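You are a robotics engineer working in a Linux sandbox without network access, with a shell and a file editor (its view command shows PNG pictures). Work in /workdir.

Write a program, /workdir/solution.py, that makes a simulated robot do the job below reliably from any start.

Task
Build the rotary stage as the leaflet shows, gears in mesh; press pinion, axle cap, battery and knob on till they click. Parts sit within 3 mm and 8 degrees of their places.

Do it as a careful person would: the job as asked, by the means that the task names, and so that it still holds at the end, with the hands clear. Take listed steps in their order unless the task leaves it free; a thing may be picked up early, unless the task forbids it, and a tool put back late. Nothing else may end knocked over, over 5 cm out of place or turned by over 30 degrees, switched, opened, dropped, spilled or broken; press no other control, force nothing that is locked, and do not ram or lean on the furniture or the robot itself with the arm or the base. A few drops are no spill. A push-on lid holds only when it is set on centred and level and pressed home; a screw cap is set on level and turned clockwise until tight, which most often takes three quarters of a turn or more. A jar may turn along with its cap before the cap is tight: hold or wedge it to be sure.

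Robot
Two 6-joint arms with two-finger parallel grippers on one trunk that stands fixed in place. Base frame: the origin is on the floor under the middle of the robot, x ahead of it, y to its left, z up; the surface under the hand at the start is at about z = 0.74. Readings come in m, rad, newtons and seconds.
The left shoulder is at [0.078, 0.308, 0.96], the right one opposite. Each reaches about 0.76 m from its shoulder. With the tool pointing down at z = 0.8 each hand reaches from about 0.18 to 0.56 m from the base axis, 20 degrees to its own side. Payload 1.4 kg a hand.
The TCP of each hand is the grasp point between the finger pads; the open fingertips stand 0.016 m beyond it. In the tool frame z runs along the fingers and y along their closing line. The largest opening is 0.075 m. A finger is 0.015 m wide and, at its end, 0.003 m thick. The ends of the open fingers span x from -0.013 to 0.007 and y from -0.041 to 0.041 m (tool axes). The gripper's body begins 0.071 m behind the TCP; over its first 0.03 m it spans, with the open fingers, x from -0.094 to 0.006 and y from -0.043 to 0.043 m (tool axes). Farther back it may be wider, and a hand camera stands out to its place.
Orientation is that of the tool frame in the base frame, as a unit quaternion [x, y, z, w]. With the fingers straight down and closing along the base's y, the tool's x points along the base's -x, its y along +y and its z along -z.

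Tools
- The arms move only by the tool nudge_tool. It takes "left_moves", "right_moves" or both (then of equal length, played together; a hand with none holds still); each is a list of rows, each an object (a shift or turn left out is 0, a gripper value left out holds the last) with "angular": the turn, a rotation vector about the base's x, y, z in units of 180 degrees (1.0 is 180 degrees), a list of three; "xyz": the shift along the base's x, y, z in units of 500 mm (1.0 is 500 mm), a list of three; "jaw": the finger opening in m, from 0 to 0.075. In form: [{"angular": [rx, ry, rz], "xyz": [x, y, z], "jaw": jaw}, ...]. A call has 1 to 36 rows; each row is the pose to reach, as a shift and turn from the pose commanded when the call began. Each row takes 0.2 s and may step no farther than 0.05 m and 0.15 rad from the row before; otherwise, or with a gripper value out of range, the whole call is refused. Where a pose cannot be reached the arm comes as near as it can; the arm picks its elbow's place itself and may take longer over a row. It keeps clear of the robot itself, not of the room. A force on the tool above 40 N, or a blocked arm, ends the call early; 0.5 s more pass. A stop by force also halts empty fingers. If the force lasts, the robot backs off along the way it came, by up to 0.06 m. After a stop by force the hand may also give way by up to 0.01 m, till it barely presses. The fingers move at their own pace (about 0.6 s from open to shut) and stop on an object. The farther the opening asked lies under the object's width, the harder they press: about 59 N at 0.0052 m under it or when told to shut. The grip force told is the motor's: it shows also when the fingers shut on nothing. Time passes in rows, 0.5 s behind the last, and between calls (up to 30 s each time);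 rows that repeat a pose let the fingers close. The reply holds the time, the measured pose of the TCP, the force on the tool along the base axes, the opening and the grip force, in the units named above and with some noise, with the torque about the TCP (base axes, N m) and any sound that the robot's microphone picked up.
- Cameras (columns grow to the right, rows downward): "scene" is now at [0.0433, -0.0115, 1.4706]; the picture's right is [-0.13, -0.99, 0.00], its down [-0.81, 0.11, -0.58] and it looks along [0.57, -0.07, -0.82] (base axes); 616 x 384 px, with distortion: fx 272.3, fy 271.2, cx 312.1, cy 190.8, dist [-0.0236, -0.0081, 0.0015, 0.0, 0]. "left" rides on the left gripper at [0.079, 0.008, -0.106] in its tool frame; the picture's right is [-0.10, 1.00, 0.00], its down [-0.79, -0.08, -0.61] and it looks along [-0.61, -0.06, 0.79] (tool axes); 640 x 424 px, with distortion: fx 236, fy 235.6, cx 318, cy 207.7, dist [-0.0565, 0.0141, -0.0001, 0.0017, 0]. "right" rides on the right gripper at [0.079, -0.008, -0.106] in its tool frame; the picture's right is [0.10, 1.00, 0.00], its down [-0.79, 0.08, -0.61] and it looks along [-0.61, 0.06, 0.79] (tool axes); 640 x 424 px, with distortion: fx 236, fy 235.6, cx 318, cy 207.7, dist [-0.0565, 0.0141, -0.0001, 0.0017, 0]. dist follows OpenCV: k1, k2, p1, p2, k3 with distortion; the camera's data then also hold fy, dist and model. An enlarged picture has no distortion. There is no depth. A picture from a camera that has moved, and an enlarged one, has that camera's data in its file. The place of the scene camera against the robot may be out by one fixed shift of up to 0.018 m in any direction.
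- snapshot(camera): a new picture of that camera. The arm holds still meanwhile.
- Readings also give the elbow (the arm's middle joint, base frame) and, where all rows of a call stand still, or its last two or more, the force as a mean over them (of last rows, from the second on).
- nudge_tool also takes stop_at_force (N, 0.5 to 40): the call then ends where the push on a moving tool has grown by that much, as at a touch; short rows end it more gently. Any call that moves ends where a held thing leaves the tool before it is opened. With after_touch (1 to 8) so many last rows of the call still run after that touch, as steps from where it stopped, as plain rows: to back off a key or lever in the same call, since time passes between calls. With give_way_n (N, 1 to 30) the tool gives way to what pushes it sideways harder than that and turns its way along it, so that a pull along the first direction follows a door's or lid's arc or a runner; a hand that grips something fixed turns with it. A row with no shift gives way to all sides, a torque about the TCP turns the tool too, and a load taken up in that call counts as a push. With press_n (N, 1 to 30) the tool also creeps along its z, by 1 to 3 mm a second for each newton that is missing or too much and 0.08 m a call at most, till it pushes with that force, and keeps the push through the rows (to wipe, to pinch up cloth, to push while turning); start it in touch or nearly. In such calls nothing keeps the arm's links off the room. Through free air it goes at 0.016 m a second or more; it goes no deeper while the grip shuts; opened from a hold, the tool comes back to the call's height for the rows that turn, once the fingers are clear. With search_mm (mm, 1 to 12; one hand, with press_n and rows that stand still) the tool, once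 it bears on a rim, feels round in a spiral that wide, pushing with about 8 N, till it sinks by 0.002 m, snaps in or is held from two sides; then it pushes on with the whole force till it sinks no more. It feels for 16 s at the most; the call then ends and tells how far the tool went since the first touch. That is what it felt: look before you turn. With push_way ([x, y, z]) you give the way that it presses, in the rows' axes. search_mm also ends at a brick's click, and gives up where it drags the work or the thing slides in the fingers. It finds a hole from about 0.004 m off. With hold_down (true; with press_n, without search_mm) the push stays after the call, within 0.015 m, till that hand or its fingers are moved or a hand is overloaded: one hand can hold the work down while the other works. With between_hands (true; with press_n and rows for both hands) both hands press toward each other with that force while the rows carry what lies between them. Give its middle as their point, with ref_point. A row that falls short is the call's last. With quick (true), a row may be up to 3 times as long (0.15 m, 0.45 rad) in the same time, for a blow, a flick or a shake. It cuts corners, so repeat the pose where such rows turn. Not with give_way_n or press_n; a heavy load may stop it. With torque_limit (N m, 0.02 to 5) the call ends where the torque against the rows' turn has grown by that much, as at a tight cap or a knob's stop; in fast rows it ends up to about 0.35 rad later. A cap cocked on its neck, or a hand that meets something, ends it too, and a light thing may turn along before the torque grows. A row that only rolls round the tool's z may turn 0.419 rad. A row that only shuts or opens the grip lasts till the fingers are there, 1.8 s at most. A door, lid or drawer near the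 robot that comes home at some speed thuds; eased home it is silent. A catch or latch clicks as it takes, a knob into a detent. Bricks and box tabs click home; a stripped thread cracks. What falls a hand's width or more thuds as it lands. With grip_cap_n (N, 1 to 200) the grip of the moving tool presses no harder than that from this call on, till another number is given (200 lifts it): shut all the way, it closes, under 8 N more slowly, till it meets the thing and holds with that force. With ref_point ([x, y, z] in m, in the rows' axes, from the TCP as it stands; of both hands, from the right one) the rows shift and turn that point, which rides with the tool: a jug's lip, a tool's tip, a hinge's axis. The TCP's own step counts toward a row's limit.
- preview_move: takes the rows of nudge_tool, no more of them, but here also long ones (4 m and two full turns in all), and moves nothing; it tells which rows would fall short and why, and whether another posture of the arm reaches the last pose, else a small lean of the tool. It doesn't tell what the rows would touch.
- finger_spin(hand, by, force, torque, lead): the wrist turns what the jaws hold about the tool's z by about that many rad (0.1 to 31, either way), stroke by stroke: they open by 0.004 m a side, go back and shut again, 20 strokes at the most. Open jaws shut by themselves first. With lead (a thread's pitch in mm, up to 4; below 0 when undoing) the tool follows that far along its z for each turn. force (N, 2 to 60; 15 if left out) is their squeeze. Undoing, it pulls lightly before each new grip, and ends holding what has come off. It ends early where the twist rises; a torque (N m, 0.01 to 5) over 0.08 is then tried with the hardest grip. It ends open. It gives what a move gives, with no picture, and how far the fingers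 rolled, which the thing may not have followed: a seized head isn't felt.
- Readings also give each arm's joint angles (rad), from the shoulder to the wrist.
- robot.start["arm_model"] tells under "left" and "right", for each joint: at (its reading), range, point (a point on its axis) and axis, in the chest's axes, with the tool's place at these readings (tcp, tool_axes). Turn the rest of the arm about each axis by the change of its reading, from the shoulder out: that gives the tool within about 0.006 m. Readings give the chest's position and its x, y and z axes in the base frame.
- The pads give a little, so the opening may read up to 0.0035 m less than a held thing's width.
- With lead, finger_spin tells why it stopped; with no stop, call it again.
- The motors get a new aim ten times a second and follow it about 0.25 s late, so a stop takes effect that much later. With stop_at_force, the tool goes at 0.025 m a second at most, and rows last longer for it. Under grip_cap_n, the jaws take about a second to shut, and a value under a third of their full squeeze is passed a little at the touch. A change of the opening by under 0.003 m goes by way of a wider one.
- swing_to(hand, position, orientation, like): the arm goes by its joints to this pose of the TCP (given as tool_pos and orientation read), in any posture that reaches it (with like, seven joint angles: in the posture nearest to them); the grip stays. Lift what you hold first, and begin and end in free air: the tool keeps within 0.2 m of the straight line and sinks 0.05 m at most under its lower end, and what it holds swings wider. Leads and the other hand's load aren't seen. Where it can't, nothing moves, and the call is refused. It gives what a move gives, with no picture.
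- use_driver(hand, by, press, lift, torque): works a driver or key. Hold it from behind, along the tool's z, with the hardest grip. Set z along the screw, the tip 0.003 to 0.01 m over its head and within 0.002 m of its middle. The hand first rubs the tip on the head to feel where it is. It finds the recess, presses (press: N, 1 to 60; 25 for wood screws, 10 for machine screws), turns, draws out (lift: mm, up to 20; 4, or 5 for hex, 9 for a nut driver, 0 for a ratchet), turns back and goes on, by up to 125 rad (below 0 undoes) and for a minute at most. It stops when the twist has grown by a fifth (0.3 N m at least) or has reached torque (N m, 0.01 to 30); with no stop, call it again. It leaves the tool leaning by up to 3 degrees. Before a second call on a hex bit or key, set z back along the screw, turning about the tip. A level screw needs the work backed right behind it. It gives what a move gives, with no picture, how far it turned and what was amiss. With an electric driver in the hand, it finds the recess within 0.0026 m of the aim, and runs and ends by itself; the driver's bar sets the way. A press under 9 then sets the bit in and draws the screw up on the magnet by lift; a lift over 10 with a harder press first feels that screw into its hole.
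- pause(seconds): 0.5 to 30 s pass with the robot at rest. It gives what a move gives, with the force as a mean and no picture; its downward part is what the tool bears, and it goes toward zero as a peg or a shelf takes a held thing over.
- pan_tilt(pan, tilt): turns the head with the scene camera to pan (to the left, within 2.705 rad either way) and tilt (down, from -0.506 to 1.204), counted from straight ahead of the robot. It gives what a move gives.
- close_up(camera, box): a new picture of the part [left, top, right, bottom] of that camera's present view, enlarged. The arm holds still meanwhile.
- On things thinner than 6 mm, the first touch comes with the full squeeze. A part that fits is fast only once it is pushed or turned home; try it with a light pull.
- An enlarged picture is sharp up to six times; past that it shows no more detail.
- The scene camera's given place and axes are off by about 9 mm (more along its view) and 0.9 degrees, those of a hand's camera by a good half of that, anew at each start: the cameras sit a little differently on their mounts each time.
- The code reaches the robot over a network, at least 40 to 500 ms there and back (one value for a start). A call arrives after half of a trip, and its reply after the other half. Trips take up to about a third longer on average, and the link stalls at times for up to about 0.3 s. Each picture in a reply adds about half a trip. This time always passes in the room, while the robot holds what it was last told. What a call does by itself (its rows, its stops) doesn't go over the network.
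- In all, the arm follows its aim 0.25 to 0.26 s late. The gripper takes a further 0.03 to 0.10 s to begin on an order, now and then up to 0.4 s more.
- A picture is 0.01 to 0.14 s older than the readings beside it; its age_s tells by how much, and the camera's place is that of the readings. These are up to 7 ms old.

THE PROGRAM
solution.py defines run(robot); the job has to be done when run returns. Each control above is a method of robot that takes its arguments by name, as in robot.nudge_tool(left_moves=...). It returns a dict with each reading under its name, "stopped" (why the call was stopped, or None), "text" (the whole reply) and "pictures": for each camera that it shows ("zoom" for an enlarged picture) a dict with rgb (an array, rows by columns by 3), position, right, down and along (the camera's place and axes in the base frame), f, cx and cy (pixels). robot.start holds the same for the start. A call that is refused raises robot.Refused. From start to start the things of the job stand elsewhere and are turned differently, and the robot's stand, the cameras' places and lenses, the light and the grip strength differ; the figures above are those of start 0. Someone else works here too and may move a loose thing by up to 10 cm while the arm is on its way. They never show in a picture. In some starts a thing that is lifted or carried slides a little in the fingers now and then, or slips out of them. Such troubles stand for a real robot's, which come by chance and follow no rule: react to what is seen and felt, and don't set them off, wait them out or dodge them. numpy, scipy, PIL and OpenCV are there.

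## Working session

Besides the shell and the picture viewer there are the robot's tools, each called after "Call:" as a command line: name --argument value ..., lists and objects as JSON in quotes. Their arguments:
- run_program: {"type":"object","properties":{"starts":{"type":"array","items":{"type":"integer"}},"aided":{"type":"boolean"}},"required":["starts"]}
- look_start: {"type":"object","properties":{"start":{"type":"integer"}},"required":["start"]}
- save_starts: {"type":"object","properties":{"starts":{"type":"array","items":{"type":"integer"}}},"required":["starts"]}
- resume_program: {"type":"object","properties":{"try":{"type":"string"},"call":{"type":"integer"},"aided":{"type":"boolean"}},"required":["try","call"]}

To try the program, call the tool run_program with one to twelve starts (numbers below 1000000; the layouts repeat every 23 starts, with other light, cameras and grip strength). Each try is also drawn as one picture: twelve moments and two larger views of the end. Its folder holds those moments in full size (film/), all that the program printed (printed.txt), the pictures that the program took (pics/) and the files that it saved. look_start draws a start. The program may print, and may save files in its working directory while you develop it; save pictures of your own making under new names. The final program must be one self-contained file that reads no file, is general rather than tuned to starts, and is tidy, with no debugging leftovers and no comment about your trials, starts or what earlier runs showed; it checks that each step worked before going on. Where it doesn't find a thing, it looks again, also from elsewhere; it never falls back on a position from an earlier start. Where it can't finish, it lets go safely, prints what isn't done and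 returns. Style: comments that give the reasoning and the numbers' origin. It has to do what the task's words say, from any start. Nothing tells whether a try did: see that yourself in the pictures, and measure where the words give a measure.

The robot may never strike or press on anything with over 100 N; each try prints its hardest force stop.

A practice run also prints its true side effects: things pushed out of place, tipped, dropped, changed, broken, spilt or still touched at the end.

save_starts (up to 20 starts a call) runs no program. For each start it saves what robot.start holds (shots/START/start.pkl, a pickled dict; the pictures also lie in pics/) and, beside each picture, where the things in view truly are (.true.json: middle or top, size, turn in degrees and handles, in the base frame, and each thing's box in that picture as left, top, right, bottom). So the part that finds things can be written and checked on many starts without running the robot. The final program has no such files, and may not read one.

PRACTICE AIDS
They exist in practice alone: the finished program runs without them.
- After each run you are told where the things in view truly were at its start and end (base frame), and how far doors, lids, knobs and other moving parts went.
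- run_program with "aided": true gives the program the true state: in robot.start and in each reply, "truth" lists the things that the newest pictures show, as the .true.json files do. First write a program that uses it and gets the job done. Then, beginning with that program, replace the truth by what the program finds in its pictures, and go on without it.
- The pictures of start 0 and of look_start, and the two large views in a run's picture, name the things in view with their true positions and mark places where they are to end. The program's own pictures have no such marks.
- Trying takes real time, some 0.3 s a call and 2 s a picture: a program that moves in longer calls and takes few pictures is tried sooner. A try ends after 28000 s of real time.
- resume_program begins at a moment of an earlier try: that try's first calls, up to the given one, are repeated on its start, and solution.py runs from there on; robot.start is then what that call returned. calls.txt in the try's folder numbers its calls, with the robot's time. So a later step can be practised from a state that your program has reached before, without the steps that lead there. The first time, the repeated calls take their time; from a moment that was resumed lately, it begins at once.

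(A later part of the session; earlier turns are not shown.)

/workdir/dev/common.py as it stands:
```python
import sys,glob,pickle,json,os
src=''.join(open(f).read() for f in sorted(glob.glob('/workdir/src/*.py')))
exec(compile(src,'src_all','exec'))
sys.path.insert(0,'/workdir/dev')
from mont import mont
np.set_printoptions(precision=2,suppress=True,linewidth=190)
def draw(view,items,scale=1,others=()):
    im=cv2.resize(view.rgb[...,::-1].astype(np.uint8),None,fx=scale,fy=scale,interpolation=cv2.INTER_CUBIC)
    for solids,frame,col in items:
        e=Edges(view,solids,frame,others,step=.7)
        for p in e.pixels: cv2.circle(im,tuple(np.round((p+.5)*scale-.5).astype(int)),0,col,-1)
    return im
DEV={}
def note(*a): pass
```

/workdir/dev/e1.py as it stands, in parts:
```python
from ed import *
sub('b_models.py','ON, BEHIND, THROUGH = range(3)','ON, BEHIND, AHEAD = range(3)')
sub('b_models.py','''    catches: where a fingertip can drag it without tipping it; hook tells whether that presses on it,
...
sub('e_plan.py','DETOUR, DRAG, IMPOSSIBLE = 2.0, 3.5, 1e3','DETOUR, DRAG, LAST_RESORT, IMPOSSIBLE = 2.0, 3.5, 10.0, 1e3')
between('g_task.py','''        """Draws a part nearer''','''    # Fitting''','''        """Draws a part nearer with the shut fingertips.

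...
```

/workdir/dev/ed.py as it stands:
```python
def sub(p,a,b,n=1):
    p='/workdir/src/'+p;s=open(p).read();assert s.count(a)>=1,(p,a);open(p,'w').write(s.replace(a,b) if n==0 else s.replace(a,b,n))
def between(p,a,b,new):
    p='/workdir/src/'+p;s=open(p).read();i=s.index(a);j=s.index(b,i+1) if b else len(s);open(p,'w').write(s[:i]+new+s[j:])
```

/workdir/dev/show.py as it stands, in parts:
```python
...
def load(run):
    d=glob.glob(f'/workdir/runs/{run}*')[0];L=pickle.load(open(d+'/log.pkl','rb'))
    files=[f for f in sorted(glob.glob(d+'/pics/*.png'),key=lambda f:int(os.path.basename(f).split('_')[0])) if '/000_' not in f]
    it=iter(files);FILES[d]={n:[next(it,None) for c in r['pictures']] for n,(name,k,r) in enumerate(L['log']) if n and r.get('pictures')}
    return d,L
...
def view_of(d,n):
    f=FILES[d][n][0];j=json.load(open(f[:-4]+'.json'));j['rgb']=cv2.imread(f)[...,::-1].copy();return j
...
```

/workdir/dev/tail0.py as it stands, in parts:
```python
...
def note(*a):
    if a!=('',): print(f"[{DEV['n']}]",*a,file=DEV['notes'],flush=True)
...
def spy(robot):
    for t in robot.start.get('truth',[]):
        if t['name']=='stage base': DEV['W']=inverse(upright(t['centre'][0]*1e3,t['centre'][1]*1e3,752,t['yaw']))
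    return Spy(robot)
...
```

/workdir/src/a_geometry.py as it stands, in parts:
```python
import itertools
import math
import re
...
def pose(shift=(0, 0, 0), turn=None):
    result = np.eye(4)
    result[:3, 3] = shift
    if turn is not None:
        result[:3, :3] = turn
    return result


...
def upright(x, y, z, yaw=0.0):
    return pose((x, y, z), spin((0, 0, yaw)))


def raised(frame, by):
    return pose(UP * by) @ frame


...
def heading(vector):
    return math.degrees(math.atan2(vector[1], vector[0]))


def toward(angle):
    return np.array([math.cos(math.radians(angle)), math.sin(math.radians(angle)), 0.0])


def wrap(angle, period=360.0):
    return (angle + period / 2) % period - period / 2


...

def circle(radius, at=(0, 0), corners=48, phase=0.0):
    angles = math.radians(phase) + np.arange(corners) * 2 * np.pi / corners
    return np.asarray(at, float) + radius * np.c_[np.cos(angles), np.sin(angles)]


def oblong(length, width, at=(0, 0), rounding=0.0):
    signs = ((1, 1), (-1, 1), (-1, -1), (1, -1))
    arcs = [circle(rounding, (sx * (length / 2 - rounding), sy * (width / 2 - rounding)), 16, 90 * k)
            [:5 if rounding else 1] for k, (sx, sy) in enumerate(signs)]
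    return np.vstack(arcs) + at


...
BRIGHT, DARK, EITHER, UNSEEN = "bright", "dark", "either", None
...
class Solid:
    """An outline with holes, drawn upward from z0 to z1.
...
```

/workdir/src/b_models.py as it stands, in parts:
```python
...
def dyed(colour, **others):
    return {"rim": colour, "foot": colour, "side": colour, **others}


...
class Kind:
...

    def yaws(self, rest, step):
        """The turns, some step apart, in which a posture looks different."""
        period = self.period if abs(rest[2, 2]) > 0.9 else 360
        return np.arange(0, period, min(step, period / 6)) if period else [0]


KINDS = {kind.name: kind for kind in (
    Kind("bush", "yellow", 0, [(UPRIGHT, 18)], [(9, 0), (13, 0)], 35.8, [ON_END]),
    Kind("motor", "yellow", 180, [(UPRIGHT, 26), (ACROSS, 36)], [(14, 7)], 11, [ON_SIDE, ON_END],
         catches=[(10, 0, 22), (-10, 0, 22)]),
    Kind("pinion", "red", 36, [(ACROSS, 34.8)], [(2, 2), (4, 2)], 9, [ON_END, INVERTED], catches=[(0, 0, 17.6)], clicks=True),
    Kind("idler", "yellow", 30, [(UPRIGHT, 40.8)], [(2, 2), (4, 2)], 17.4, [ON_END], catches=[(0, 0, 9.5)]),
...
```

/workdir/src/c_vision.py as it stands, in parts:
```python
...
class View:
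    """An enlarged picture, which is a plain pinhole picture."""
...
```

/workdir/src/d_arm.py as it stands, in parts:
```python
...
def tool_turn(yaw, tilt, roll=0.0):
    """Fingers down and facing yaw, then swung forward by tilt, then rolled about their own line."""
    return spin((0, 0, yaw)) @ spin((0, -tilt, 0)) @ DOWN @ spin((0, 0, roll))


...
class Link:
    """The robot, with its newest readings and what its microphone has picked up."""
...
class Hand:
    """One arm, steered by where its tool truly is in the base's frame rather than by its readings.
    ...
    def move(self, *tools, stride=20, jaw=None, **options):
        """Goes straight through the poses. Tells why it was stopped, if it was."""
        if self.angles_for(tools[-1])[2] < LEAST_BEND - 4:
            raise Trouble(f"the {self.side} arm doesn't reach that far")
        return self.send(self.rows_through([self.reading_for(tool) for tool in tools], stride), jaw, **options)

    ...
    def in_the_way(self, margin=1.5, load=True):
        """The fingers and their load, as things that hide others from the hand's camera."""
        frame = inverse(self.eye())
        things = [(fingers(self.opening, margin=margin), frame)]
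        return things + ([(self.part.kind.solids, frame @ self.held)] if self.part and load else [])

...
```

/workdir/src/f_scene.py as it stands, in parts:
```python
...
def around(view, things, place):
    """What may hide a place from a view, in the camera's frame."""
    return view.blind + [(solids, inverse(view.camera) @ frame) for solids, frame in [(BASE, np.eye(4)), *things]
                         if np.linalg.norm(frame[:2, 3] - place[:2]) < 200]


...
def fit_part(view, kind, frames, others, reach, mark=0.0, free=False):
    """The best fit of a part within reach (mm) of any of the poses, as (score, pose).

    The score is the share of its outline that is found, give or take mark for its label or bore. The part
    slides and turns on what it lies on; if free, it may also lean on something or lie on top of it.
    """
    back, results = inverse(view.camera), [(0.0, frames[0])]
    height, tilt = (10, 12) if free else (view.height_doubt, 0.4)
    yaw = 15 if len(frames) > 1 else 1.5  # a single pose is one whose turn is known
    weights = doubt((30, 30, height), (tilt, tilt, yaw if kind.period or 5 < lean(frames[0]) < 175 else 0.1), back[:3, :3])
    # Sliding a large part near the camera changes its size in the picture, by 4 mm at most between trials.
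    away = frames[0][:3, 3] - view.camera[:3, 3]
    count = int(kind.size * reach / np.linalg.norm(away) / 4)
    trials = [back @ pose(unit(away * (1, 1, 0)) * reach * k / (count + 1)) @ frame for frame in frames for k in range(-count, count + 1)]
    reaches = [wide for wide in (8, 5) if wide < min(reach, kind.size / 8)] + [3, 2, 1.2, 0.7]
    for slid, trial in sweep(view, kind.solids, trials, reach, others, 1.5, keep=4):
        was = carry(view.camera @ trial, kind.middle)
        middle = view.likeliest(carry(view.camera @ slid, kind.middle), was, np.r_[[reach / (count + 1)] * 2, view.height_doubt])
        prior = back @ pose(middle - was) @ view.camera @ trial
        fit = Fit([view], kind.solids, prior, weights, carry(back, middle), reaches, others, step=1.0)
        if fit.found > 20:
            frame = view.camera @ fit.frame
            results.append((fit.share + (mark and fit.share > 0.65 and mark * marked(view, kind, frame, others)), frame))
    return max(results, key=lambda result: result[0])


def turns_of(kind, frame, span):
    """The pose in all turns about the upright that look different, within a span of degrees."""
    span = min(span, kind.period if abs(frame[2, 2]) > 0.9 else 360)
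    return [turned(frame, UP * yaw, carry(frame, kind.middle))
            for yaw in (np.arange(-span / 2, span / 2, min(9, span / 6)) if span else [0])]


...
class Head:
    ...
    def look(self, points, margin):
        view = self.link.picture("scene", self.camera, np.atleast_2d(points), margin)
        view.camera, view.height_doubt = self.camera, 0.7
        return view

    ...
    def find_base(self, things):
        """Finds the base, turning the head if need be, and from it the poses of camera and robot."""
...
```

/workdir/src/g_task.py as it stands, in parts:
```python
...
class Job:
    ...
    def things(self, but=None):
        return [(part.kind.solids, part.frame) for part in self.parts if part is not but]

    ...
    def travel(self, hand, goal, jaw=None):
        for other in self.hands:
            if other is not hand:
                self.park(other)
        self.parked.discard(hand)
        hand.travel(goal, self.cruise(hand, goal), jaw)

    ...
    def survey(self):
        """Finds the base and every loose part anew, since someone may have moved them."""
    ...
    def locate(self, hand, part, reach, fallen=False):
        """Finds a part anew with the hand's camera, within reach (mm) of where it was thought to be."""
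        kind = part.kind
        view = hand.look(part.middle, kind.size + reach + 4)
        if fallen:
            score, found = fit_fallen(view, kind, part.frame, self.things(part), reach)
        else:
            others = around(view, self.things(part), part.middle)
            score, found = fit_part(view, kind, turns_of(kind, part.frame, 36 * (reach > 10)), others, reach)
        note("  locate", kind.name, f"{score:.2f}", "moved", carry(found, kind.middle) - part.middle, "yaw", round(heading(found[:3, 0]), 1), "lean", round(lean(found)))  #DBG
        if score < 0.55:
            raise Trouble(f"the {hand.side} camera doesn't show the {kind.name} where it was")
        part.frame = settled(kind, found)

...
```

View /workdir/pics/m.png

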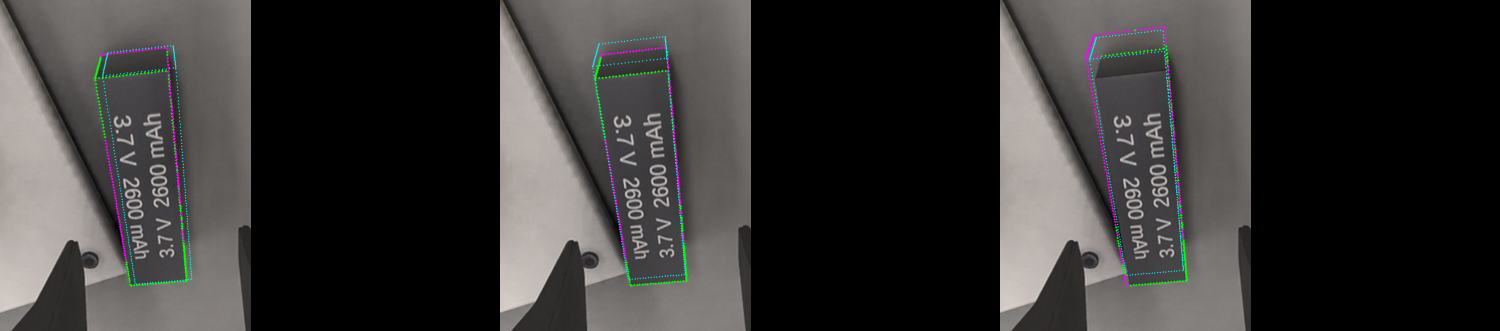

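```bash
cd /workdir/dev; cat > t23.py <<'E'
from show import *
import re,copy
from multiprocessing import Pool
kind=KINDS['battery'];alt=copy.copy(kind);alt.solids=[Solid(oblong(75, 20.8), 0, 23.6, **dyed(DARK, rim=EITHER, crease=EITHER))]
alt2=copy.copy(kind);alt2.solids=[Solid(oblong(75, 20.8), 0, 23.6, **dyed(EITHER, crease=EITHER))]
def one(run):
    out=[]
    try: d,L=load(run)
    except Exception: return out
    if 'cams' not in L: return out
    W=L['W']
    for l in open(d+'/notes.txt'):
        m=re.match(r'\[(\d+)\]   locate battery (\S+)',l)
        if not m: continue
        n=int(m.group(1));t=[t for t in L['log'][n][2].get('truth',[]) if 'battery' in t['name']]
        if not t or n not in L['cams']: continue
        t=t[0];frame=W@upright(t['centre'][0]*1e3,t['centre'][1]*1e3,740,t['yaw'])
        v=View(view_of(d,n));v.camera=L['cams'][n];r=L['log'][n-1][2];side=L['log'][n][1]['camera']
        link=Link(type('R',(),dict(start=dict(r,pictures=L['log'][0][2]['pictures']))))
        link.robot.start=dict(L['log'][0][2]);h=Hand(link,side);k=n
        while 'left_grip_width' not in L['log'][k][2] : k-=1
        link.reply=L['log'][k][2];v.blind=h.in_the_way(4)
        others=around(v,[],frame[:3,3]);row=[]
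        for K in (kind,alt,alt2):
            s,f=fit_part(v,K,turns_of(K,frame,36),others,25);row.append((s,f[:3,3]-frame[:3,3],wrap(heading(f[:3,0])-heading(frame[:3,0]),180)))
        out.append(f"{run} {n} was {m.group(2)} "+' | '.join(f"{s:.2f} {np.round(e)} {y:.0f}" for s,e,y in row))
    return out
runs=[os.path.basename(d) for d in sorted(glob.glob('../runs/01[6-9]*'))]
with Pool(4) as p:
    for o in p.map(one,runs): print('\n'.join(o))
E
nproc; time python3 t23.py
```

```text
2

016_start74 19 was 1.00 0.87 [  1.  -4. -23.] -1 | 0.87 [  1.  -4. -23.] -1 | 0.87 [  1.  -4. -23.] -1
016_start74 21 was 0.00 0.62 [-2. 10. -4.] -0 | 0.62 [-3. 10. -5.] -0 | 0.62 [-2. 10. -4.] -0
016_start74 23 was 0.15 0.63 [-1.  9. -5.] -0 | 0.63 [-1.  9. -5.] -0 | 0.63 [-1.  9. -5.] -0



018_start69 341 was 0.80 0.83 [ 2. -2.  3.] 1 | 0.81 [ 1. -2.  2.] -0 | 0.81 [ 1. -2.  2.] -0
018_start69 343 was 0.94 0.94 [ 1. -1.  0.] 0 | 0.94 [ 1.  0. -1.] 0 | 0.98 [ 0.  0. -1.] 0
018_start69 345 was 0.91 0.91 [ 1. -0.  1.] 0 | 0.92 [ 0.  1. -2.] 0 | 0.99 [ 1.  1. -1.] 0
018_start69 366 was 0.90 0.89 [-2. -3.  2.] 0 | 0.84 [-1. -3.  3.] 0 | 0.84 [-1. -3.  3.] 0
018_start69 368 was 0.93 0.94 [-2. -4.  2.] 0 | 0.94 [-2. -4.  2.] 0 | 0.94 [-2. -4.  2.] 0
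018_start69 370 was 0.97 0.97 [-3. -5.  2.] 0 | 0.97 [-3. -5.  2.] 0 | 0.97 [-3. -5.  2.] 0
018_start71 325 was 0.31 0.91 [ 2. -1.  0.] 0 | 0.96 [ 2. -1. -1.] -0 | 0.96 [ 2. -1. -1.] -0
018_start71 336 was 0.91 0.67 [ 1. -1. -1.] 0 | 0.70 [ 1. -1. -1.] 0 | 0.60 [ -0.   8. -26.] 0
018_start71 339 was 0.98 0.98 [ 4. -0. -2.] -0 | 0.98 [ 4. -0. -2.] -0 | 0.98 [ 4. -0. -2.] -0
018_start71 341 was 1.00 0.79 [ 5. -0. -2.] 0 | 0.79 [ 5. -0. -2.] 0 | 0.79 [ 5. -0. -2.] 0
018_start71 343 was 0.99 0.69 [-12.  -6.  -1.] 0 | 0.77 [ 4.  0. -1.] 0 | 0.77 [ 4.  0. -1.] 0
018_start71 345 was 0.97 0.79 [ 4. -1. -2.] -0 | 0.79 [ 4. -1. -2.] -0 | 0.80 [ 4. -1. -2.] -0
018_start71 367 was 1.18 0.94 [ 2. -3. -1.] 0 | 0.56 [-0.  1. -2.] -0 | 0.56 [4. 4. 4.] -0
018_start71 369 was 0.95 0.95 [ 2. -3. -1.] 0 | 0.57 [-0.  2. -2.] -1 | 0.59 [-0.  2. -2.] -1
018_start71 371 was 0.97 0.97 [-0. -2. -1.] 0 | 0.94 [ 0. -2. -1.] 1 | 0.83 [ 0. -1. -0.] 0
018_start71 373 was 0.92 0.92 [-0. -3. -1.] 0 | 0.65 [1. 0. 2.] 1 | 0.65 [1. 0. 2.] 1
018_start74 464 was 0.91 0.91 [ 9.  3. -3.] -2 | 0.91 [ 9.  3. -3.] -2 | 0.96 [ 9.  3. -3.] -2
018_start74 466 was 0.90 0.80 [ 8.  3. -3.] -2 | 0.80 [ 8.  3. -3.] -2 | 0.85 [ 8.  3. -3.] -2
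018_start74 468 was 0.82 0.71 [ 8.  2. -3.] -1 | 0.71 [ 8.  2. -3.] -1 | 0.86 [ 8.  2. -3.] -1
018_start74 491 was 0.88 0.88 [2. 0. 0.] -0 | 0.88 [2. 0. 0.] -0 | 0.88 [2. 0. 0.] -0
018_start74 493 was 0.93 0.93 [ 1.  0. -0.] -0 | 0.93 [ 1.  0. -0.] -0 | 0.93 [ 1.  0. -0.] -0
018_start74 495 was 0.88 0.92 [ 1.  0. -0.] -0 | 0.93 [ 1.  0. -0.] -0 | 0.93 [ 1.  0. -0.] -0
018_start90 395 was 1.00 1.00 [ 3.  2. -1.] 0 | 1.00 [ 3.  2. -1.] 0 | 1.00 [ 3.  2. -1.] 0
018_start90 397 was 0.90 0.90 [ 3.  2. -0.] 1 | 0.91 [ 3.  2. -0.] 1 | 0.91 [ 3.  2. -0.] 1
018_start90 399 was 0.85 0.90 [ 3.  1. -0.] 1 | 0.90 [ 3.  1. -0.] 1 | 0.90 [ 3.  1. -0.] 1
018_start90 401 was 0.97 0.95 [3. 2. 1.] 1 | 0.96 [3. 2. 1.] 1 | 0.96 [3. 2. 1.] 1
018_start90 403 was 0.92 0.91 [3. 2. 0.] 1 | 0.91 [3. 2. 0.] 1 | 0.91 [3. 2. 0.] 1
018_start90 428 was 0.99 0.98 [ 4. -3.  1.] -0 | 0.98 [ 4. -3.  1.] -0 | 0.98 [ 4. -3.  1.] -0
018_start90 430 was 0.99 0.99 [ 5. -3.  1.] -0 | 0.99 [ 5. -3.  1.] -0 | 0.99 [ 5. -3.  1.] -0
018_start90 432 was 0.84 0.85 [ 5. -2.  2.] -0 | 0.99 [ 5. -2.  2.] -0 | 0.99 [ 5. -2.  2.] -0
018_start90 434 was 0.98 0.99 [ 5. -3.  2.] -0 | 0.99 [ 5. -3.  2.] -0 | 0.99 [ 5. -3.  2.] -0
019_start72 339 was 0.99 0.99 [ 2.  0. -1.] -1 | 0.99 [ 2.  0. -1.] -1 | 0.99 [ 2.  0. -1.] -1
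019_start72 341 was 0.89 0.90 [ 2. -0. -0.] -1 | 0.90 [ 2. -0. -0.] -1 | 0.90 [ 2. -0. -0.] -1
019_start72 343 was 0.88 0.93 [ 2. -0. -0.] -1 | 0.89 [ 2. -0. -0.] -0 | 0.89 [ 2. -0. -0.] -0
019_start72 365 was 0.96 0.96 [-0. -0. -0.] 0 | 0.96 [-0. -0. -0.] 0 | 0.97 [-0. -0. -0.] 0
019_start72 367 was 0.86 0.86 [-3. -2. -1.] 2 | 0.86 [-3. -2. -1.] 2 | 0.92 [-3. -1. -0.] -0
019_start72 369 was 0.73 0.69 [-2. -8. -2.] 12 | 0.76 [-3. -1. -0.] -0 | 0.92 [-2. -2.  0.] 2
019_start72 371 was 0.84 0.71 [-5. -2. -2.] 2 | 0.90 [-2. -1. -1.] 1 | 0.96 [-3. -1. -1.] -0
019_start72 382 was 1.18 0.96 [-1.  0. -0.] -0 | 0.96 [-1.  0. -0.] -0 | 0.97 [-1.  0. -0.] -0
019_start72 384 was 0.97 0.94 [-2. -1. -0.] 0 | 0.94 [-2. -1. -0.] 0 | 0.93 [-2. -1. -0.] 0
019_start72 386 was 0.85 0.85 [-3. -2. -0.] 1 | 0.91 [-3. -2. -0.] 1 | 0.92 [-3. -2. -0.] 1
019_start72 388 was 0.49 0.78 [-3. -3. -2.] 3 | 0.80 [-2. -2. -0.] 1 | 0.97 [-3. -1. -0.] -0
019_start72 399 was 1.16 0.92 [0. 0. 0.] -0 | 0.92 [0. 0. 0.] -0 | 0.92 [0. 0. 0.] -0
019_start72 401 was 0.85 0.79 [ 1. -0. -1.] -1 | 0.79 [ 1. -0. -1.] -1 | 0.77 [ 1. -0. -1.] -1
019_start72 403 was 0.91 0.79 [ 1. -0. -0.] -0 | 0.57 [ 1.  0. -0.] -2 | 0.57 [ 1. -1.  0.] -0
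019_start72 405 was 0.92 0.83 [ 1. -0.  0.] -0 | 0.51 [ 0. -0.  0.] -0 | 0.53 [ 1.  1. -1.] -2
019_start72 426 was 1.19 0.97 [ 1. -1. -1.] -0 | 0.97 [ 1. -1. -1.] -0 | 0.97 [ 1. -1. -1.] -0
019_start72 428 was 0.97 0.98 [-1. -1. -1.] 0 | 0.98 [-1. -1. -1.] 0 | 0.98 [-1. -1. -1.] 0
019_start72 430 was 0.99 1.00 [-1. -1. -1.] 0 | 1.00 [-1. -1. -1.] 0 | 1.00 [-1. -1. -1.] 0
019_start72 432 was 0.99 1.00 [-1. -2. -1.] 0 | 1.00 [-1. -2. -1.] 0 | 1.00 [-1. -2. -1.] 0
019_start79 345 was 0.97 0.96 [-2. -1.  1.] 0 | 0.97 [-2. -1.  1.] 0 | 0.95 [-2. -1.  1.] 0
019_start79 347 was 0.98 0.98 [-2. -1.  1.] 0 | 0.98 [-2. -1.  1.] 0 | 0.98 [-2. -1.  1.] 0
019_start79 349 was 0.99 0.99 [-1. -0.  1.] 0 | 0.99 [-1. -0.  1.] 0 | 0.99 [-1. -0.  1.] 0
019_start84 354 was 0.69 0.69 [ 1. -0.  1.] 0 | 0.69 [ 1. -0.  1.] 0 | 0.73 [ 1. -0.  1.] 0
019_start84 356 was 0.80 0.76 [-0. -0.  2.] 0 | 0.77 [-0. -0.  2.] 0 | 0.81 [ 0. -0.  2.] 0
019_start84 358 was 0.79 0.74 [-0. -0.  2.] 0 | 0.74 [-0. -0.  2.] 0 | 0.74 [-0. -0.  2.] 0
019_start84 382 was 0.43 0.43 [ 0. -9.  0.] 12 | 0.58 [3. 1. 0.] 2 | 0.59 [3. 1. 0.] 2
019_start84 393 was 0.40 0.36 [  3. -13.   4.] 14 | 0.86 [-2. -2.  2.] 0 | 0.92 [-2. -2.  2.] 0
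019_start84 404 was 1.08 0.89 [-4. -1.  3.] 0 | 0.95 [-4. -1.  3.] 0 | 0.97 [-4. -1.  3.] -0
019_start84 406 was 0.86 0.92 [-3. -1.  3.] 0 | 0.94 [-3. -1.  3.] 0 | 0.98 [-3. -1.  3.] -0
019_start84 408 was 0.95 0.95 [-4. -1.  3.] 0 | 0.95 [-4. -1.  3.] 0 | 0.98 [-4. -1.  3.] 0
019_start84 410 was 0.88 0.93 [-4. -1.  3.] 0 | 0.91 [-5. -1.  3.] 0 | 0.97 [-4. -1.  3.] 0
019_start92 338 was 0.79 0.79 [ 2. -0. -1.] -0 | 0.78 [ 2. -1.  0.] -0 | 0.93 [ 1. -0. -1.] -0
019_start92 340 was 0.92 0.96 [ 2. -1.  1.] 0 | 0.89 [ 2. -0. -0.] 0 | 0.99 [ 1.  0. -1.] 0
019_start92 342 was 0.88 0.88 [ 2. -1.  1.] 0 | 0.87 [ 2. -0. -0.] 0 | 0.99 [ 1.  0. -1.] 0
019_start92 364 was 0.00 0.88 [-3. -3.  1.] -1 | 0.85 [-3. -2.  1.] 1 | 1.00 [-3. -2.  1.] 1
019_start92 375 was 1.18 0.95 [-1. -2.  0.] -0 | 0.95 [-1. -2.  0.] -0 | 0.95 [-1. -2.  0.] -0
019_start92 377 was 0.93 0.93 [-2. -3.  0.] -0 | 0.93 [-2. -3.  0.] -0 | 0.93 [-2. -3.  0.] -0
019_start92 379 was 0.95 0.96 [-2. -3.  0.] -0 | 0.96 [-2. -3.  0.] -0 | 0.96 [-2. -3.  0.] -0
019_start92 381 was 0.97 0.97 [-2. -3.  1.] -0 | 0.97 [-2. -3.  1.] -0 | 0.97 [-2. -3.  1.] -0
real	1m35.145s
user	2m42.057s
sys	0m13.347s
```

```bash
cd /workdir; sed -n '/^\[410\]/,/^\[463\]/p' runs/019_start84/notes.txt | cut -c1-150
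```

```text
[410]   locate battery 0.88 moved [-0.2  0.2 -0.2] yaw 165.2 lean 0
[410]   miss [0.7 0.3 0. ] push 1.1
[411]   gripped 20.2 56.2
[415]   load 0.83 slid [ 0.2  0.  -0.6] turn [ 0.2 -0.2  0.3] views 1
[416]   at [-3.2  1.5 35.8] turn [-0.3  0.5 -0.4] F [-0.7 -0.5  0.9] w 20.2  
[416]       truth-est [ 0.2  0.5 -1.8] tilt 1 yaw 0.0
[418]   at [-0.1  1.3 17.6] turn [ 0.1  0.1 -0. ] F [0.7 0.3 0.5] w 20.2  
[418]       truth-est [ 1.1 -0.3 -1.6] tilt 0 yaw 0.0
[420]   at [ 2.2  0.9 12.5] turn [ 0.  -0.5  0.1] F [-0.3 -1.2  1.3] w 20.2  
[420]       truth-est [ 0.8  0.1 -1.5] tilt 1 yaw 0.0
[422]   at [ 2.2  0.5 12. ] turn [-0.1 -0.4  0.5] F [ 0.6  0.9 -0.5] w 20.2  
[422]       truth-est [ 0.8 -0.5 -1. ] tilt 1 yaw 0.0
[424]   at [ 2.3  1.4 12.2] turn [ 0.1 -0.4  0.4] F [ 2.   1.3 -1.9] w 20.2  
[424]       truth-est [ 0.7 -0.4 -1.2] tilt 1 yaw 0.0
[426]   at [1.5 1.8 9.9] turn [ 0.1 -0.1  0.3] F [-2.9 -0.9  9.6] w 20.2  
[426]       truth-est [ 0.5  0.2 -0.9] tilt 0 yaw 0.0
[428]   at [1.5 1.6 9.9] turn [ 0.2 -0.2 -0. ] F [ 2.7 -1.1  0.3] w 20.2  
[428]       truth-est [ 0.5  0.4 -0.9] tilt 0 yaw 0.0
[430]   at [1.5 1.6 9.9] turn [ 0.3 -0.2 -0. ] F [ 0.6 -0.8  7.9] w 20.2  
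[430]       truth-est [ 0.5  0.4 -0.9] tilt 0 yaw 0.0
[432]   at [-0.5 -4.5  9.9] turn [-0.4  0.  -0.2] F [2.1 0.8 0. ] w 20.2  
[432]       truth-est [ 0.5  0.5 -0.9] tilt 0 yaw 0.0
[434]   at [-0.5 -4.5  9.8] turn [-0.3 -0.1 -0.1] F [-0.1  0.5  8.7] w 20.2  
[434]       truth-est [ 0.5  0.5 -0.8] tilt 0 yaw 0.0
[436]   at [0.3 1.6 9.8] turn [ 0.   0.2 -0.3] F [-0.9 -0.7  0.4] w 20.2  
[436]       truth-est [ 0.7  0.4 -0.8] tilt 0 yaw 0.0
[438]   at [0.4 1.5 9.7] turn [ 0.1  0.1 -0.3] F [0.1 0.4 8.1] w 20.2  
[438]       truth-est [ 0.6 -0.5 -0.7] tilt 0 yaw 0.0
[440]   at [-0.8  1.3  9.7] turn [ 0.1  0.1 -0.1] F [-2.1 -1.3 -0.2] w 20.2  
[440]       truth-est [ 0.8 -0.3 -0.7] tilt 0 yaw 0.0
[442]   at [-1.   0.3  7.6] turn [-0.2  0.   0. ] F [-0.4  0.1  1.3] w 20.2  
[442]       truth-est [ 1.  -0.3 -1.6] tilt 0 yaw 0.0
[446]   load 0.88 slid [-0.5 -0.1  0.3] turn [0.1 0.6 0.2] views 1
[447]   at [-0.6  1.7 30.9] turn [ 0.3  0.7 -0.3] F [ 3.   0.3 -2.3] w 20.2  
[447]       truth-est [-0.4  0.3 -0.9] tilt 0 yaw 0.0
[449]   at [ 2.   0.7 19.6] turn [ 0.2  0.  -0. ] F [-1.4  0.4  0.3] w 20.2  
[449]       truth-est [ 0.   0.3 -1.6] tilt 1 yaw 0.0
[451]   at [ 1.8  1.6 12.6] turn [0.3 0.1 0. ] F [-0.1 -0.7  0.8] w 20.2  
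[451]       truth-est [ 0.2  0.4 -1.6] tilt 1 yaw 0.0
[453]   at [ 1.6  1.5 12.1] turn [ 0.1 -0.   0.2] F [-1.7 -1.1  0. ] w 20.2  
[453]       truth-est [-0.6 -0.5 -1.1] tilt 1 yaw 0.0
[455]   at [0.5 0.1 7.2] turn [-0.3 -0.1  0.4] F [-0.9  0.6  1.7] w 20.2  
[455]       truth-est [-0.5 -0.1 -1.2] tilt 1 yaw 0.0
[457]   at [0.5 0.1 3.5] turn [-0.2 -0.1  0.4] F [-0.6  0.1  1.2] w 20.2  
[457]       truth-est [-0.5 -0.1 -1.5] tilt 1 yaw 0.0
[458]    !! nudge_tool heard: snap
[458]   press [-0.1  0.2  8.2] heard: snap
[462]   inspect pinion 0.79 182.0 [0.  0.2 0.6] [ 0.4 -0.7  0.4]
[462]       truth-est [0.5 0.2 0. ] tilt 0 yaw -72.0
[462]   inspect idler 0.79 92.0 [ 0.1 -0.1  0.9] [-0.  -0.2 -0. ]
[462]       truth-est [ 0.1 -0.1  0.2] tilt 0 yaw 30.0
[462]   inspect battery 0.93 209.0 [-0.5 -0.2  1. ] [-0.4  0.1  0.5]
[462]       truth-est [-0.  0.  0.] tilt 0 yaw 0.0
[469] knob left tilt 0 width 21 cost 0.0 goal [ 79. -79.   6.] lean 0 angles [ 16.1  30.7 107.   41.9  -0.5 -36.4]
[471]   locate knob 0.69 moved [-1.8 -1.   2.2] yaw -0.0 lean 0
[473]   locate knob 0.66 moved [-0.7  0.5 -0.6] yaw -0.0 lean 0
[475]   locate knob 0.68 moved [ 0.3  0.3 -0.4] yaw -0.0 lean 0
[475]   miss [ 0.1 -0.2  0.1] push 1.3
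[476]   gripped 19.7 57.4
[480]   load 0.99 slid [0.6 0.1 0.1] turn [-0. -0. -0.] views 1
[481]   at [-1.8  1.5 34.1] turn [-0.2 -0.1  0.1] F [-0.9  0.   0.8] w 19.7  
[481]       truth-est [ 0.8 -0.5 -1.1] tilt 1 yaw -16.0
[483]   at [-0.   1.6 18.7] turn [ 0.  -0.1 -0.1] F [0.1 0.7 1. ] w 19.7  
[483]       truth-est [ 0.  -0.6 -1.7] tilt 1 yaw -16.0
[485]   at [-0.2  0.7 12.5] turn [-0.   0.  -0.2] F [0.6 1.6 1. ] w 19.7  
[485]       truth-est [ 0.2  0.3 -1.5] tilt 1 yaw -16.0
[487]   at [0.  0.3 7.7] turn [-0.   0.2  0.1] F [-0.7  0.8  1.2] w 19.7  
[487]       truth-est [-0.  -0.3 -1.7] tilt 1 yaw -16.0
[488]    !! nudge_tool heard: snap / stopped in row 4 (left hand): the force on the tool changed by as much as was asked; the commanded pose now lies 
[491]   inspect pinion 0.92 294.0 [0.3 0.5 0.4] [-0.1  0.3 -0.3]
[491]       truth-est [0.5 0.2 0. ] tilt 0 yaw -72.0
[491]   inspect idler 0.97 148.0 [0.2 0.1 0.8] [-0.1  0.6  0.4]
[491]       truth-est [ 0.1 -0.1  0.2] tilt 0 yaw 30.0
[491]   inspect knob 0.90 85.0 [-0.3  0.   1.1] [ 0.2  0.1 -0. ]
[491]       truth-est [0. 0. 0.] tilt 0 yaw -16.0
[498] platter left tilt 10 width 34.2 cost 0.1 goal [ 0.  0. 48.] lean 0 angles [23.6 59.1 48.3 62.3 -1.  -3. ]
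[500]   locate platter 0.95 moved [-3.4 -0.1  0.5] yaw 20.9 lean 1
[502]   locate platter 0.94 moved [-1.  -0.  -0.1] yaw 21.0 lean 1
[504]   locate platter 0.89 moved [-0.2 -0.2 -0. ] yaw 21.1 lean 1
[504]   miss [-0.1  1.2 -1. ] push 3.8
[505]   gripped 33.4 55.9
[509]   load 0.94 slid [ 0.1 -0.  -0.4] turn [-0.   0.3  0.2] views 1
[510]   head 0.83 364.0 [ 1.3 -1.  -0.1]
[510]   at [ 2.5 -1.3 33.2] turn [-0.6 -0.6 -0.5] F [ 4.4 -0.3 -2.3] w 33.4  
[510]       truth-est [ 0.5  0.3 -2.2] tilt 1 yaw 0.0
[512]   head 0.71 292.0 [ 0.7 -0.5  0.4]
[512]   at [ 0.9  0.6 19.3] turn [0.1 0.1 0. ] F [1.  0.  0.1] w 33.4  
[512]       truth-est [ 0.1  0.4 -1.3] tilt 0 yaw 0.0
[514]   head 0.74 302.0 [1.  0.  0.5]
[514]   at [ 0.9 -0.2 13.5] turn [0.2 0.  0.1] F [-0.1  0.3  0.3] w 33.4  
[514]       truth-est [ 0.1  0.2 -2.5] tilt 1 yaw 0.0
[516]   head 0.71 288.0 [ 0.4 -0.5  0.5]
[516]   at [-0.3 -0.8  4.2] turn [-0.   0.   0.2] F [-1.1 -0.2  0.1] w 33.4  
[516]       truth-est [ 0.3  0.8 -2.2] tilt 0 yaw 0.0
[517]    !! nudge_tool stopped in row 4 (left hand): the force on the tool changed by as much as was asked; the commanded pose now lies on the row's l
[518]   head 0.73 288.0 [-0.3 -0.1 -0.1]
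[518]   at [-0.4 -1.   1.1] turn [-0.  -0.1  0.3] F [0.4 0.1 1.8] w 33.4  stopped in row 4 (left hand): the force on the tool changed by as much as wa
[518]       truth-est [-0.6  0.  -2.1] tilt 0 yaw 0.0
[522]   inspect pinion 0.90 9.0 [ 0.1  0.  -1. ] [-0.   0.   3.2]
[522]       truth-est [0.5 0.2 0. ] tilt 0 yaw -72.0
[522]   inspect idler 0.84 37.0 [0.3 0.1 0. ] [-0.2  0.2 -0.9]
[522]       truth-est [ 0.1 -0.1  0.2] tilt 0 yaw 30.0
[522]   inspect platter 0.82 850.0 [-0.5 -0.3  0.1] [-0.3 -0.1  0.2]
[522]       truth-est [0. 0. 0.] tilt 0 yaw 0.0
```

```bash
cd /workdir; python3 dev/summ.py 019 | grep -i "sights\|=="; python3 dev/summ.py 018 | grep -i "sights\|=="
```

```text
== 019_start72 [519] The rotary stage is built.
      [158] cap right tilt 10 width 16 cost 0.6 sights 11
      [203] gear right tilt 27 width 32 cost 0.6 sights 7
      [426] battery right tilt 10 width 21 cost 0.1 sights 8
== 019_start79 [465] gave up on the platter. Not fitted: platter
      [64] motor right tilt 20 width 36 cost 0.3 sights 8
      [197] gear right tilt 10 width 32 cost 0.1 sights 9
      [237] post right tilt 27 width 20 cost 0.5 sights 8
      [373] knob right tilt 0 width 21 cost 0.0 sights 8
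== 019_start84 [522] The rotary stage is built.
      [30] bush left tilt 0 width 18 cost 0.6 sights 8
      [99] pinion left tilt 0 width 34.8 cost 0.0 sights 11
      [205] gear left tilt 27 width 32 cost 0.5 sights 11
      [248] post left tilt 0 width 20 cost 0.0 sights 7
      [313] post left tilt 0 width 20 cost 0.0 sights 8
      [404] battery left tilt 27 width 21 cost 0.8 sights 20
== 019_start92 [495] The rotary stage is built.
      [29] bush right tilt 20 width 18 cost 0.9 sights 9
      [228] post right tilt 0 width 20 cost 0.0 sights 9
      [300] post left tilt 38 width 20 cost 1.0 sights 7
      [408] knob right tilt 20 width 21 cost 0.3 sights 7
== 018_start69 [581] gave up on the platter. Not fitted: platter
      [29] bush right tilt 20 width 18 cost 0.9 sights 7
      [64] motor right tilt 33 width 26 cost 2.3 sights 11
      [301] post left tilt 38 width 20 cost 1.0 sights 8
      [363] battery right tilt 0 width 21 cost 0.0 sights 7
      [454] knob right tilt 14 width 21 cost 0.2 sights 7
== 018_start71 [478] The rotary stage is built.
      [62] motor right tilt 27 width 36 cost 0.5 sights 8
      [256] post left tilt 0 width 20 cost 0.0 sights 7
      [367] battery right tilt 0 width 21 cost 0.0 sights 13
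      [417] knob right tilt 0 width 21 cost 0.0 sights 7
== 018_start74 [591] The rotary stage is built.
      [30] bush left tilt 20 width 18 cost 0.8 sights 7
      [97] pinion right tilt 27 width 34.8 cost 0.5 sights 7
      [292] post left tilt 10 width 20 cost 0.3 sights 8
      [488] battery right tilt 33 width 21 cost 0.7 sights 9
      [559] platter left tilt 27 width 34.2 cost 0.5 sights 8
== 018_start90 [515] The rotary stage is built.
      [64] motor right tilt 27 width 36 cost 0.5 sights 11
      [326] post left tilt 20 width 20 cost 0.3 sights 7
```

```bash
cd /workdir/dev; cat > e2.py <<'E'
from ed import *
sub('a_geometry.py','import itertools\n','import copy\nimport itertools\n')
sub('b_models.py','''    def yaws(self, rest, step):''','''    def in_shade(self):
        """The same kind where it catches the light and so may be lighter than the shadow beside it."""
        twin = copy.deepcopy(self)
        for solid in twin.solids:
            solid.shows = {edge: EITHER if shows == DARK else shows for edge, shows in solid.shows.items()}
        return twin

    def yaws(self, rest, step):''')
sub('g_task.py','''            others = around(view, self.things(part), part.middle)
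            score, found = fit_part(view, kind, turns_of(kind, part.frame, 36 * (reach > 10)), others, reach)
''','''            trials, others = turns_of(kind, part.frame, 36 * (reach > 10)), around(view, self.things(part), part.middle)
            score, found = fit_part(view, kind, trials, others, reach)
            if score < 0.85 and kind.paint == DARK:
                score, found = max((score + 0.05, found), fit_part(view, kind.in_shade(), trials, others, reach), key=by_score)
''')
sub('a_geometry.py','''def circle(radius''','''def by_score(result):
    return result[0]


def circle(radius''')
sub('f_scene.py','key=lambda result: result[0]','key=by_score',0)
E
python3 e2.py; cat > tail_exp.py <<'E'
def _run(robot):
    robot=spy(robot);job=Job(robot);job.survey();rng=np.random.default_rng(1)
    for hand,at,tilt in ((job.hands[0],(-28,-74),27),(job.hands[1],(62,0),10)):
        out=heading(np.r_[at,0]-hand.shoulder[:3,3]);home=pose((*at,60),tool_turn(out,tilt))
        job.travel(hand,raised(home,20),40)
        def see(): hand.find_base(hand.look([(*at,0)],85),job.things(),np.r_[at,0.]);return hand.tool
        for mode in (0,6,4):
            errs=[]
            for k in range(7):
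                goal=pose(np.r_[rng.normal(0,1.5,2),0])@home
                rows=[pose(r*toward(90*i))@goal for i,r in enumerate(np.linspace(mode,mode/3,8))] if mode else []
                if k==0: see()
                hand.move(*rows,goal,stride=12 if mode else 8);r=hand.tool;e=(see()-goal)[:3,3];errs.append(np.r_[e,(r-goal)[:3,3]])
            note(hand.side,mode,np.array(errs)[1:].round(1).tolist());note('   rms',np.sqrt((np.array(errs)[1:]**2).mean(0)))
E
./build.sh dev/tail_exp.py
```

```text
1939 solution.py
```

Call:
run_program --starts '[84,72]' --aided true

```text
start 84: the program ran to its end; ended at 188 s after 82 calls; force stops 0; side effects: none; picture: runs/021_start84/film.png
truly, at the start (base frame, m): roller post middle [0.256, 0.546, 0.764], turned 14.0 degrees; roller post middle [0.359, 0.518, 0.764], turned 150.0 degrees; roller post middle [0.278, 0.271, 0.764], turned 81.0 degrees; brass bush middle [0.305, 0.566, 0.752], turned 161.0 degrees; gear motor middle [0.602, 0.344, 0.756], turned 116.0 degrees; yellow idler gear middle [0.3, 0.045, 0.745], turned -86.0 degrees; blue drive gear middle [0.445, -0.123, 0.752], turned 91.0 degrees; stage platter middle [0.506, 0.496, 0.759], turned -69.0 degrees; red pinion middle [0.432, 0.008, 0.749], turned -144.0 degrees; axle cap middle [0.639, 0.005, 0.746], turned -54.0 degrees; stage battery middle [0.596, 0.162, 0.752], turned 67.0 degrees; speed knob middle [0.331, 0.404, 0.748], turned -37.0 degrees; platter rest middle [0.506, 0.496, 0.75], turned -79.0 degrees; stage base middle [0.418, 0.245, 0.767], turned -90.0 degrees
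truly, at the end (base frame, m): roller post middle [0.256, 0.546, 0.764], turned 14.0 degrees; roller post middle [0.359, 0.518, 0.764], turned 150.0 degrees; roller post middle [0.278, 0.271, 0.764], turned 81.0 degrees; brass bush middle [0.305, 0.566, 0.752], turned 161.0 degrees; gear motor middle [0.602, 0.344, 0.756], turned 116.0 degrees; yellow idler gear middle [0.3, 0.045, 0.745], turned -86.0 degrees; blue drive gear middle [0.445, -0.123, 0.752], turned 91.0 degrees; stage platter middle [0.506, 0.496, 0.759], turned -69.0 degrees; red pinion middle [0.432, 0.008, 0.749], turned -144.0 degrees; axle cap middle [0.639, 0.005, 0.746], turned -54.0 degrees; stage battery middle [0.596, 0.162, 0.752], turned 67.0 degrees; speed knob middle [0.331, 0.404, 0.748], turned -37.0 degrees; stage base middle [0.418, 0.245, 0.767], turned -90.0 degrees; platter rest middle [0.506, 0.496, 0.75], turned -79.0 degrees; rotary stage leaflet middle [0.758, 0.251, 0.873], turned -91.0 degrees
truly, parts that move: brown carton left bottom flap turns from 90 (shut) to 0 (open) degrees: 0 at the start, 0 to 0 on the way, 0 at the end; brown carton front bottom flap turns from 90 (shut) to 0 (open) degrees: 0 at the start, 0 to 0 on the way, 0 at the end
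Traceback (most recent call last):
  File "solution.py", line 1922, in run
    try: _run(robot)
         ~~~~^^^^^^^
  File "solution.py", line 1938, in _run
    hand.move(*rows,goal,stride=12 if mode else 8);r=hand.tool;e=(see()-goal)[:3,3];errs.append(np.r_[e,(r-goal)[:3,3]])
    ~~~~~~~~~^^^^^^^^^^^^^^^^^^^^^^^^^^^^^^^^^^^^^
  File "solution.py", line 772, in move
    raise Trouble(f"the {self.side} arm doesn't reach that far")
<run_path>.Trouble: the right arm doesn't reach that far

start 72: the program ran to its end; ended at 209 s after 128 calls; force stops 0; side effects: none; picture: runs/021_start72/film.png
truly, at the start (base frame, m): roller post middle [0.366, 0.209, 0.764], turned 36.0 degrees; roller post middle [0.35, 0.273, 0.764], turned -36.0 degrees; roller post middle [0.621, 0.089, 0.764], turned -165.0 degrees; brass bush middle [0.484, 0.376, 0.752], turned -75.0 degrees; gear motor middle [0.419, 0.168, 0.756], turned -141.0 degrees; yellow idler gear middle [0.336, -0.233, 0.745], turned -159.0 degrees; blue drive gear middle [0.633, -0.304, 0.752], turned -90.0 degrees; stage platter middle [0.558, 0.244, 0.759], turned -93.0 degrees; red pinion middle [0.484, -0.159, 0.749], turned 110.0 degrees; axle cap middle [0.378, -0.151, 0.746], turned 136.0 degrees; stage battery middle [0.63, -0.035, 0.752], turned 81.0 degrees; speed knob middle [0.49, -0.218, 0.748], turned 122.0 degrees; platter rest middle [0.558, 0.244, 0.75], turned -103.0 degrees; stage base middle [0.468, -0.005, 0.767], turned -90.0 degrees; beech test block middle [0.363, -0.745, 0.757], turned -85.0 degrees; bouillon box middle [0.463, -0.745, 0.756], turned -96.0 degrees
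truly, at the end (base frame, m): roller post middle [0.366, 0.209, 0.764], turned 36.0 degrees; roller post middle [0.35, 0.273, 0.764], turned -36.0 degrees; roller post middle [0.621, 0.089, 0.764], turned -165.0 degrees; brass bush middle [0.484, 0.376, 0.752], turned -75.0 degrees; gear motor middle [0.419, 0.168, 0.756], turned -141.0 degrees; yellow idler gear middle [0.336, -0.233, 0.745], turned -159.0 degrees; blue drive gear middle [0.633, -0.304, 0.752], turned -90.0 degrees; stage platter middle [0.558, 0.244, 0.759], turned -93.0 degrees; red pinion middle [0.484, -0.159, 0.749], turned 110.0 degrees; axle cap middle [0.378, -0.151, 0.746], turned 136.0 degrees; stage battery middle [0.63, -0.035, 0.752], turned 81.0 degrees; speed knob middle [0.49, -0.218, 0.748], turned 122.0 degrees; stage base middle [0.468, -0.005, 0.767], turned -90.0 degrees; platter rest middle [0.558, 0.244, 0.75], turned -103.0 degrees; rotary stage leaflet middle [0.797, 0.098, 0.873], turned -94.0 degrees
```

```bash
cd /workdir; grep -h "rms\|\] left [0-9]\|\] right [0-9]\|Error" runs/021_*/notes.txt | cut -c1-250
```

```text
[49] left 0 [[0.2, -0.0, -2.3, 0.5, 0.2, -1.2], [-0.8, -0.7, 0.2, -1.0, -0.5, 0.2], [2.7, -0.7, 0.7, 1.2, 0.4, 0.5], [0.3, 0.8, 0.9, 0.1, 0.6, 0.8], [1.2, 0.8, 1.6, 1.2, 0.8, 1.3], [-1.0, -0.8, -1.9, -0.9, -0.9, -1.7]]
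[49]    rms [1.3 0.7 1.5 0.9 0.6 1.1]
[64] left 6 [[-0.8, -1.2, 0.1, -0.2, -1.3, 0.3], [0.5, -0.4, 0.2, 0.5, -0.3, 0.2], [0.9, 1.0, -0.4, 0.3, 1.0, -0.4], [-2.0, -0.9, -1.1, -1.3, -1.0, -0.8], [1.5, 2.3, 2.9, 1.2, 2.2, 2.0], [-0.3, -2.0, -1.4, -0.1, -2.2, -1.0]]
[64]    rms [1.1 1.4 1.4 0.8 1.5 1. ]
[79] left 4 [[-0.2, -1.3, -0.4, -0.2, -1.5, -0.3], [0.1, 0.1, -0.0, -0.5, 0.6, 0.1], [0.3, 0.5, 0.8, 0.9, -0.2, 0.5], [0.6, 0.0, -0.3, 0.0, 0.7, -0.1], [0.1, 0.3, 0.2, 0.7, -0.1, 0.4], [-1.0, -0.4, -0.9, -1.2, -0.7, -0.9]]
[79]    rms [0.5 0.6 0.5 0.7 0.8 0.5]
[98] right 0 [[0.0, -0.9, -3.9, -0.0, -0.6, -3.1], [-0.1, 0.1, -0.2, -0.3, -0.0, -0.2], [-1.9, -0.6, 1.7, -0.5, 0.4, 1.5], [-0.6, 1.3, 1.6, -0.2, 1.1, 1.3], [0.2, -1.6, -2.0, 0.4, -1.4, -1.6], [0.5, -0.1, -1.6, 0.2, -0.0, -1.5]]
[98]    rms [0.8 0.9 2.2 0.3 0.8 1.8]
[113] right 6 [[0.1, -2.0, -1.8, 1.1, -1.2, -1.5], [0.4, -0.3, -0.6, -0.2, -0.6, -0.4], [-0.3, 0.1, 0.4, -0.5, 0.0, 0.5], [-1.4, 1.0, 1.1, -0.7, 1.2, 0.6], [1.2, -0.7, 0.0, 0.6, -1.1, 0.2], [1.0, -0.6, -0.9, 1.0, -0.7, -0.9]]
[113]    rms [0.9 1.  1.  0.8 0.9 0.8]
[128] right 4 [[0.7, -0.6, -2.1, 0.8, -0.3, -1.5], [-0.2, 1.3, 1.6, -0.4, 1.3, 1.5], [-0.1, 0.3, 0.6, -0.3, 0.1, 0.0], [-0.1, -2.0, -0.8, 0.0, -1.8, -0.5], [-0.5, 0.6, 0.4, -0.5, 0.5, 0.2], [-1.2, 0.3, -1.3, -0.4, 0.8, -0.8]]
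[128]    rms [0.6 1.1 1.3 0.5 1.  1. ]
[48] left 0 [[0.3, -0.9, -1.4, -0.4, -0.6, -0.9], [-0.7, 0.5, 0.9, 0.2, 0.4, 0.7], [0.6, 0.9, 0.6, -0.3, 1.0, 0.4], [-0.9, 0.5, -0.1, 0.1, 0.3, 0.1], [-0.7, -0.2, 0.2, -0.8, -0.1, -0.0], [0.6, -1.9, -1.6, -0.2, -1.7, -1.4]]
[48]    rms [0.7 1.  1.  0.4 0.9 0.8]
[63] left 6 [[-0.3, -0.1, 0.1, -0.5, -0.1, 0.2], [-0.8, 0.9, 0.6, 0.0, 0.8, 0.4], [0.5, -1.6, -1.0, 0.3, -1.5, -1.0], [0.6, 0.8, 0.4, 0.3, 0.9, 0.3], [-0.1, -0.2, 0.1, -0.5, -0.3, 0.1], [-0.4, 1.1, 0.3, 0.0, 1.0, 0.7]]
[63]    rms [0.5 0.9 0.5 0.3 0.9 0.6]
[78] left 4 [[0.4, 1.0, 0.4, 0.4, 0.8, 0.4], [-1.0, -1.1, -1.3, -0.6, -0.8, -1.2], [-0.0, 0.8, 1.0, -0.3, 0.6, 1.1], [0.7, -0.4, -0.0, 0.5, -0.2, -0.1], [0.5, -0.2, -0.3, 0.3, -0.0, -0.3], [-1.9, -0.6, -0.1, -1.4, -0.8, 0.1]]
[78]    rms [0.9 0.8 0.7 0.7 0.6 0.7]
```

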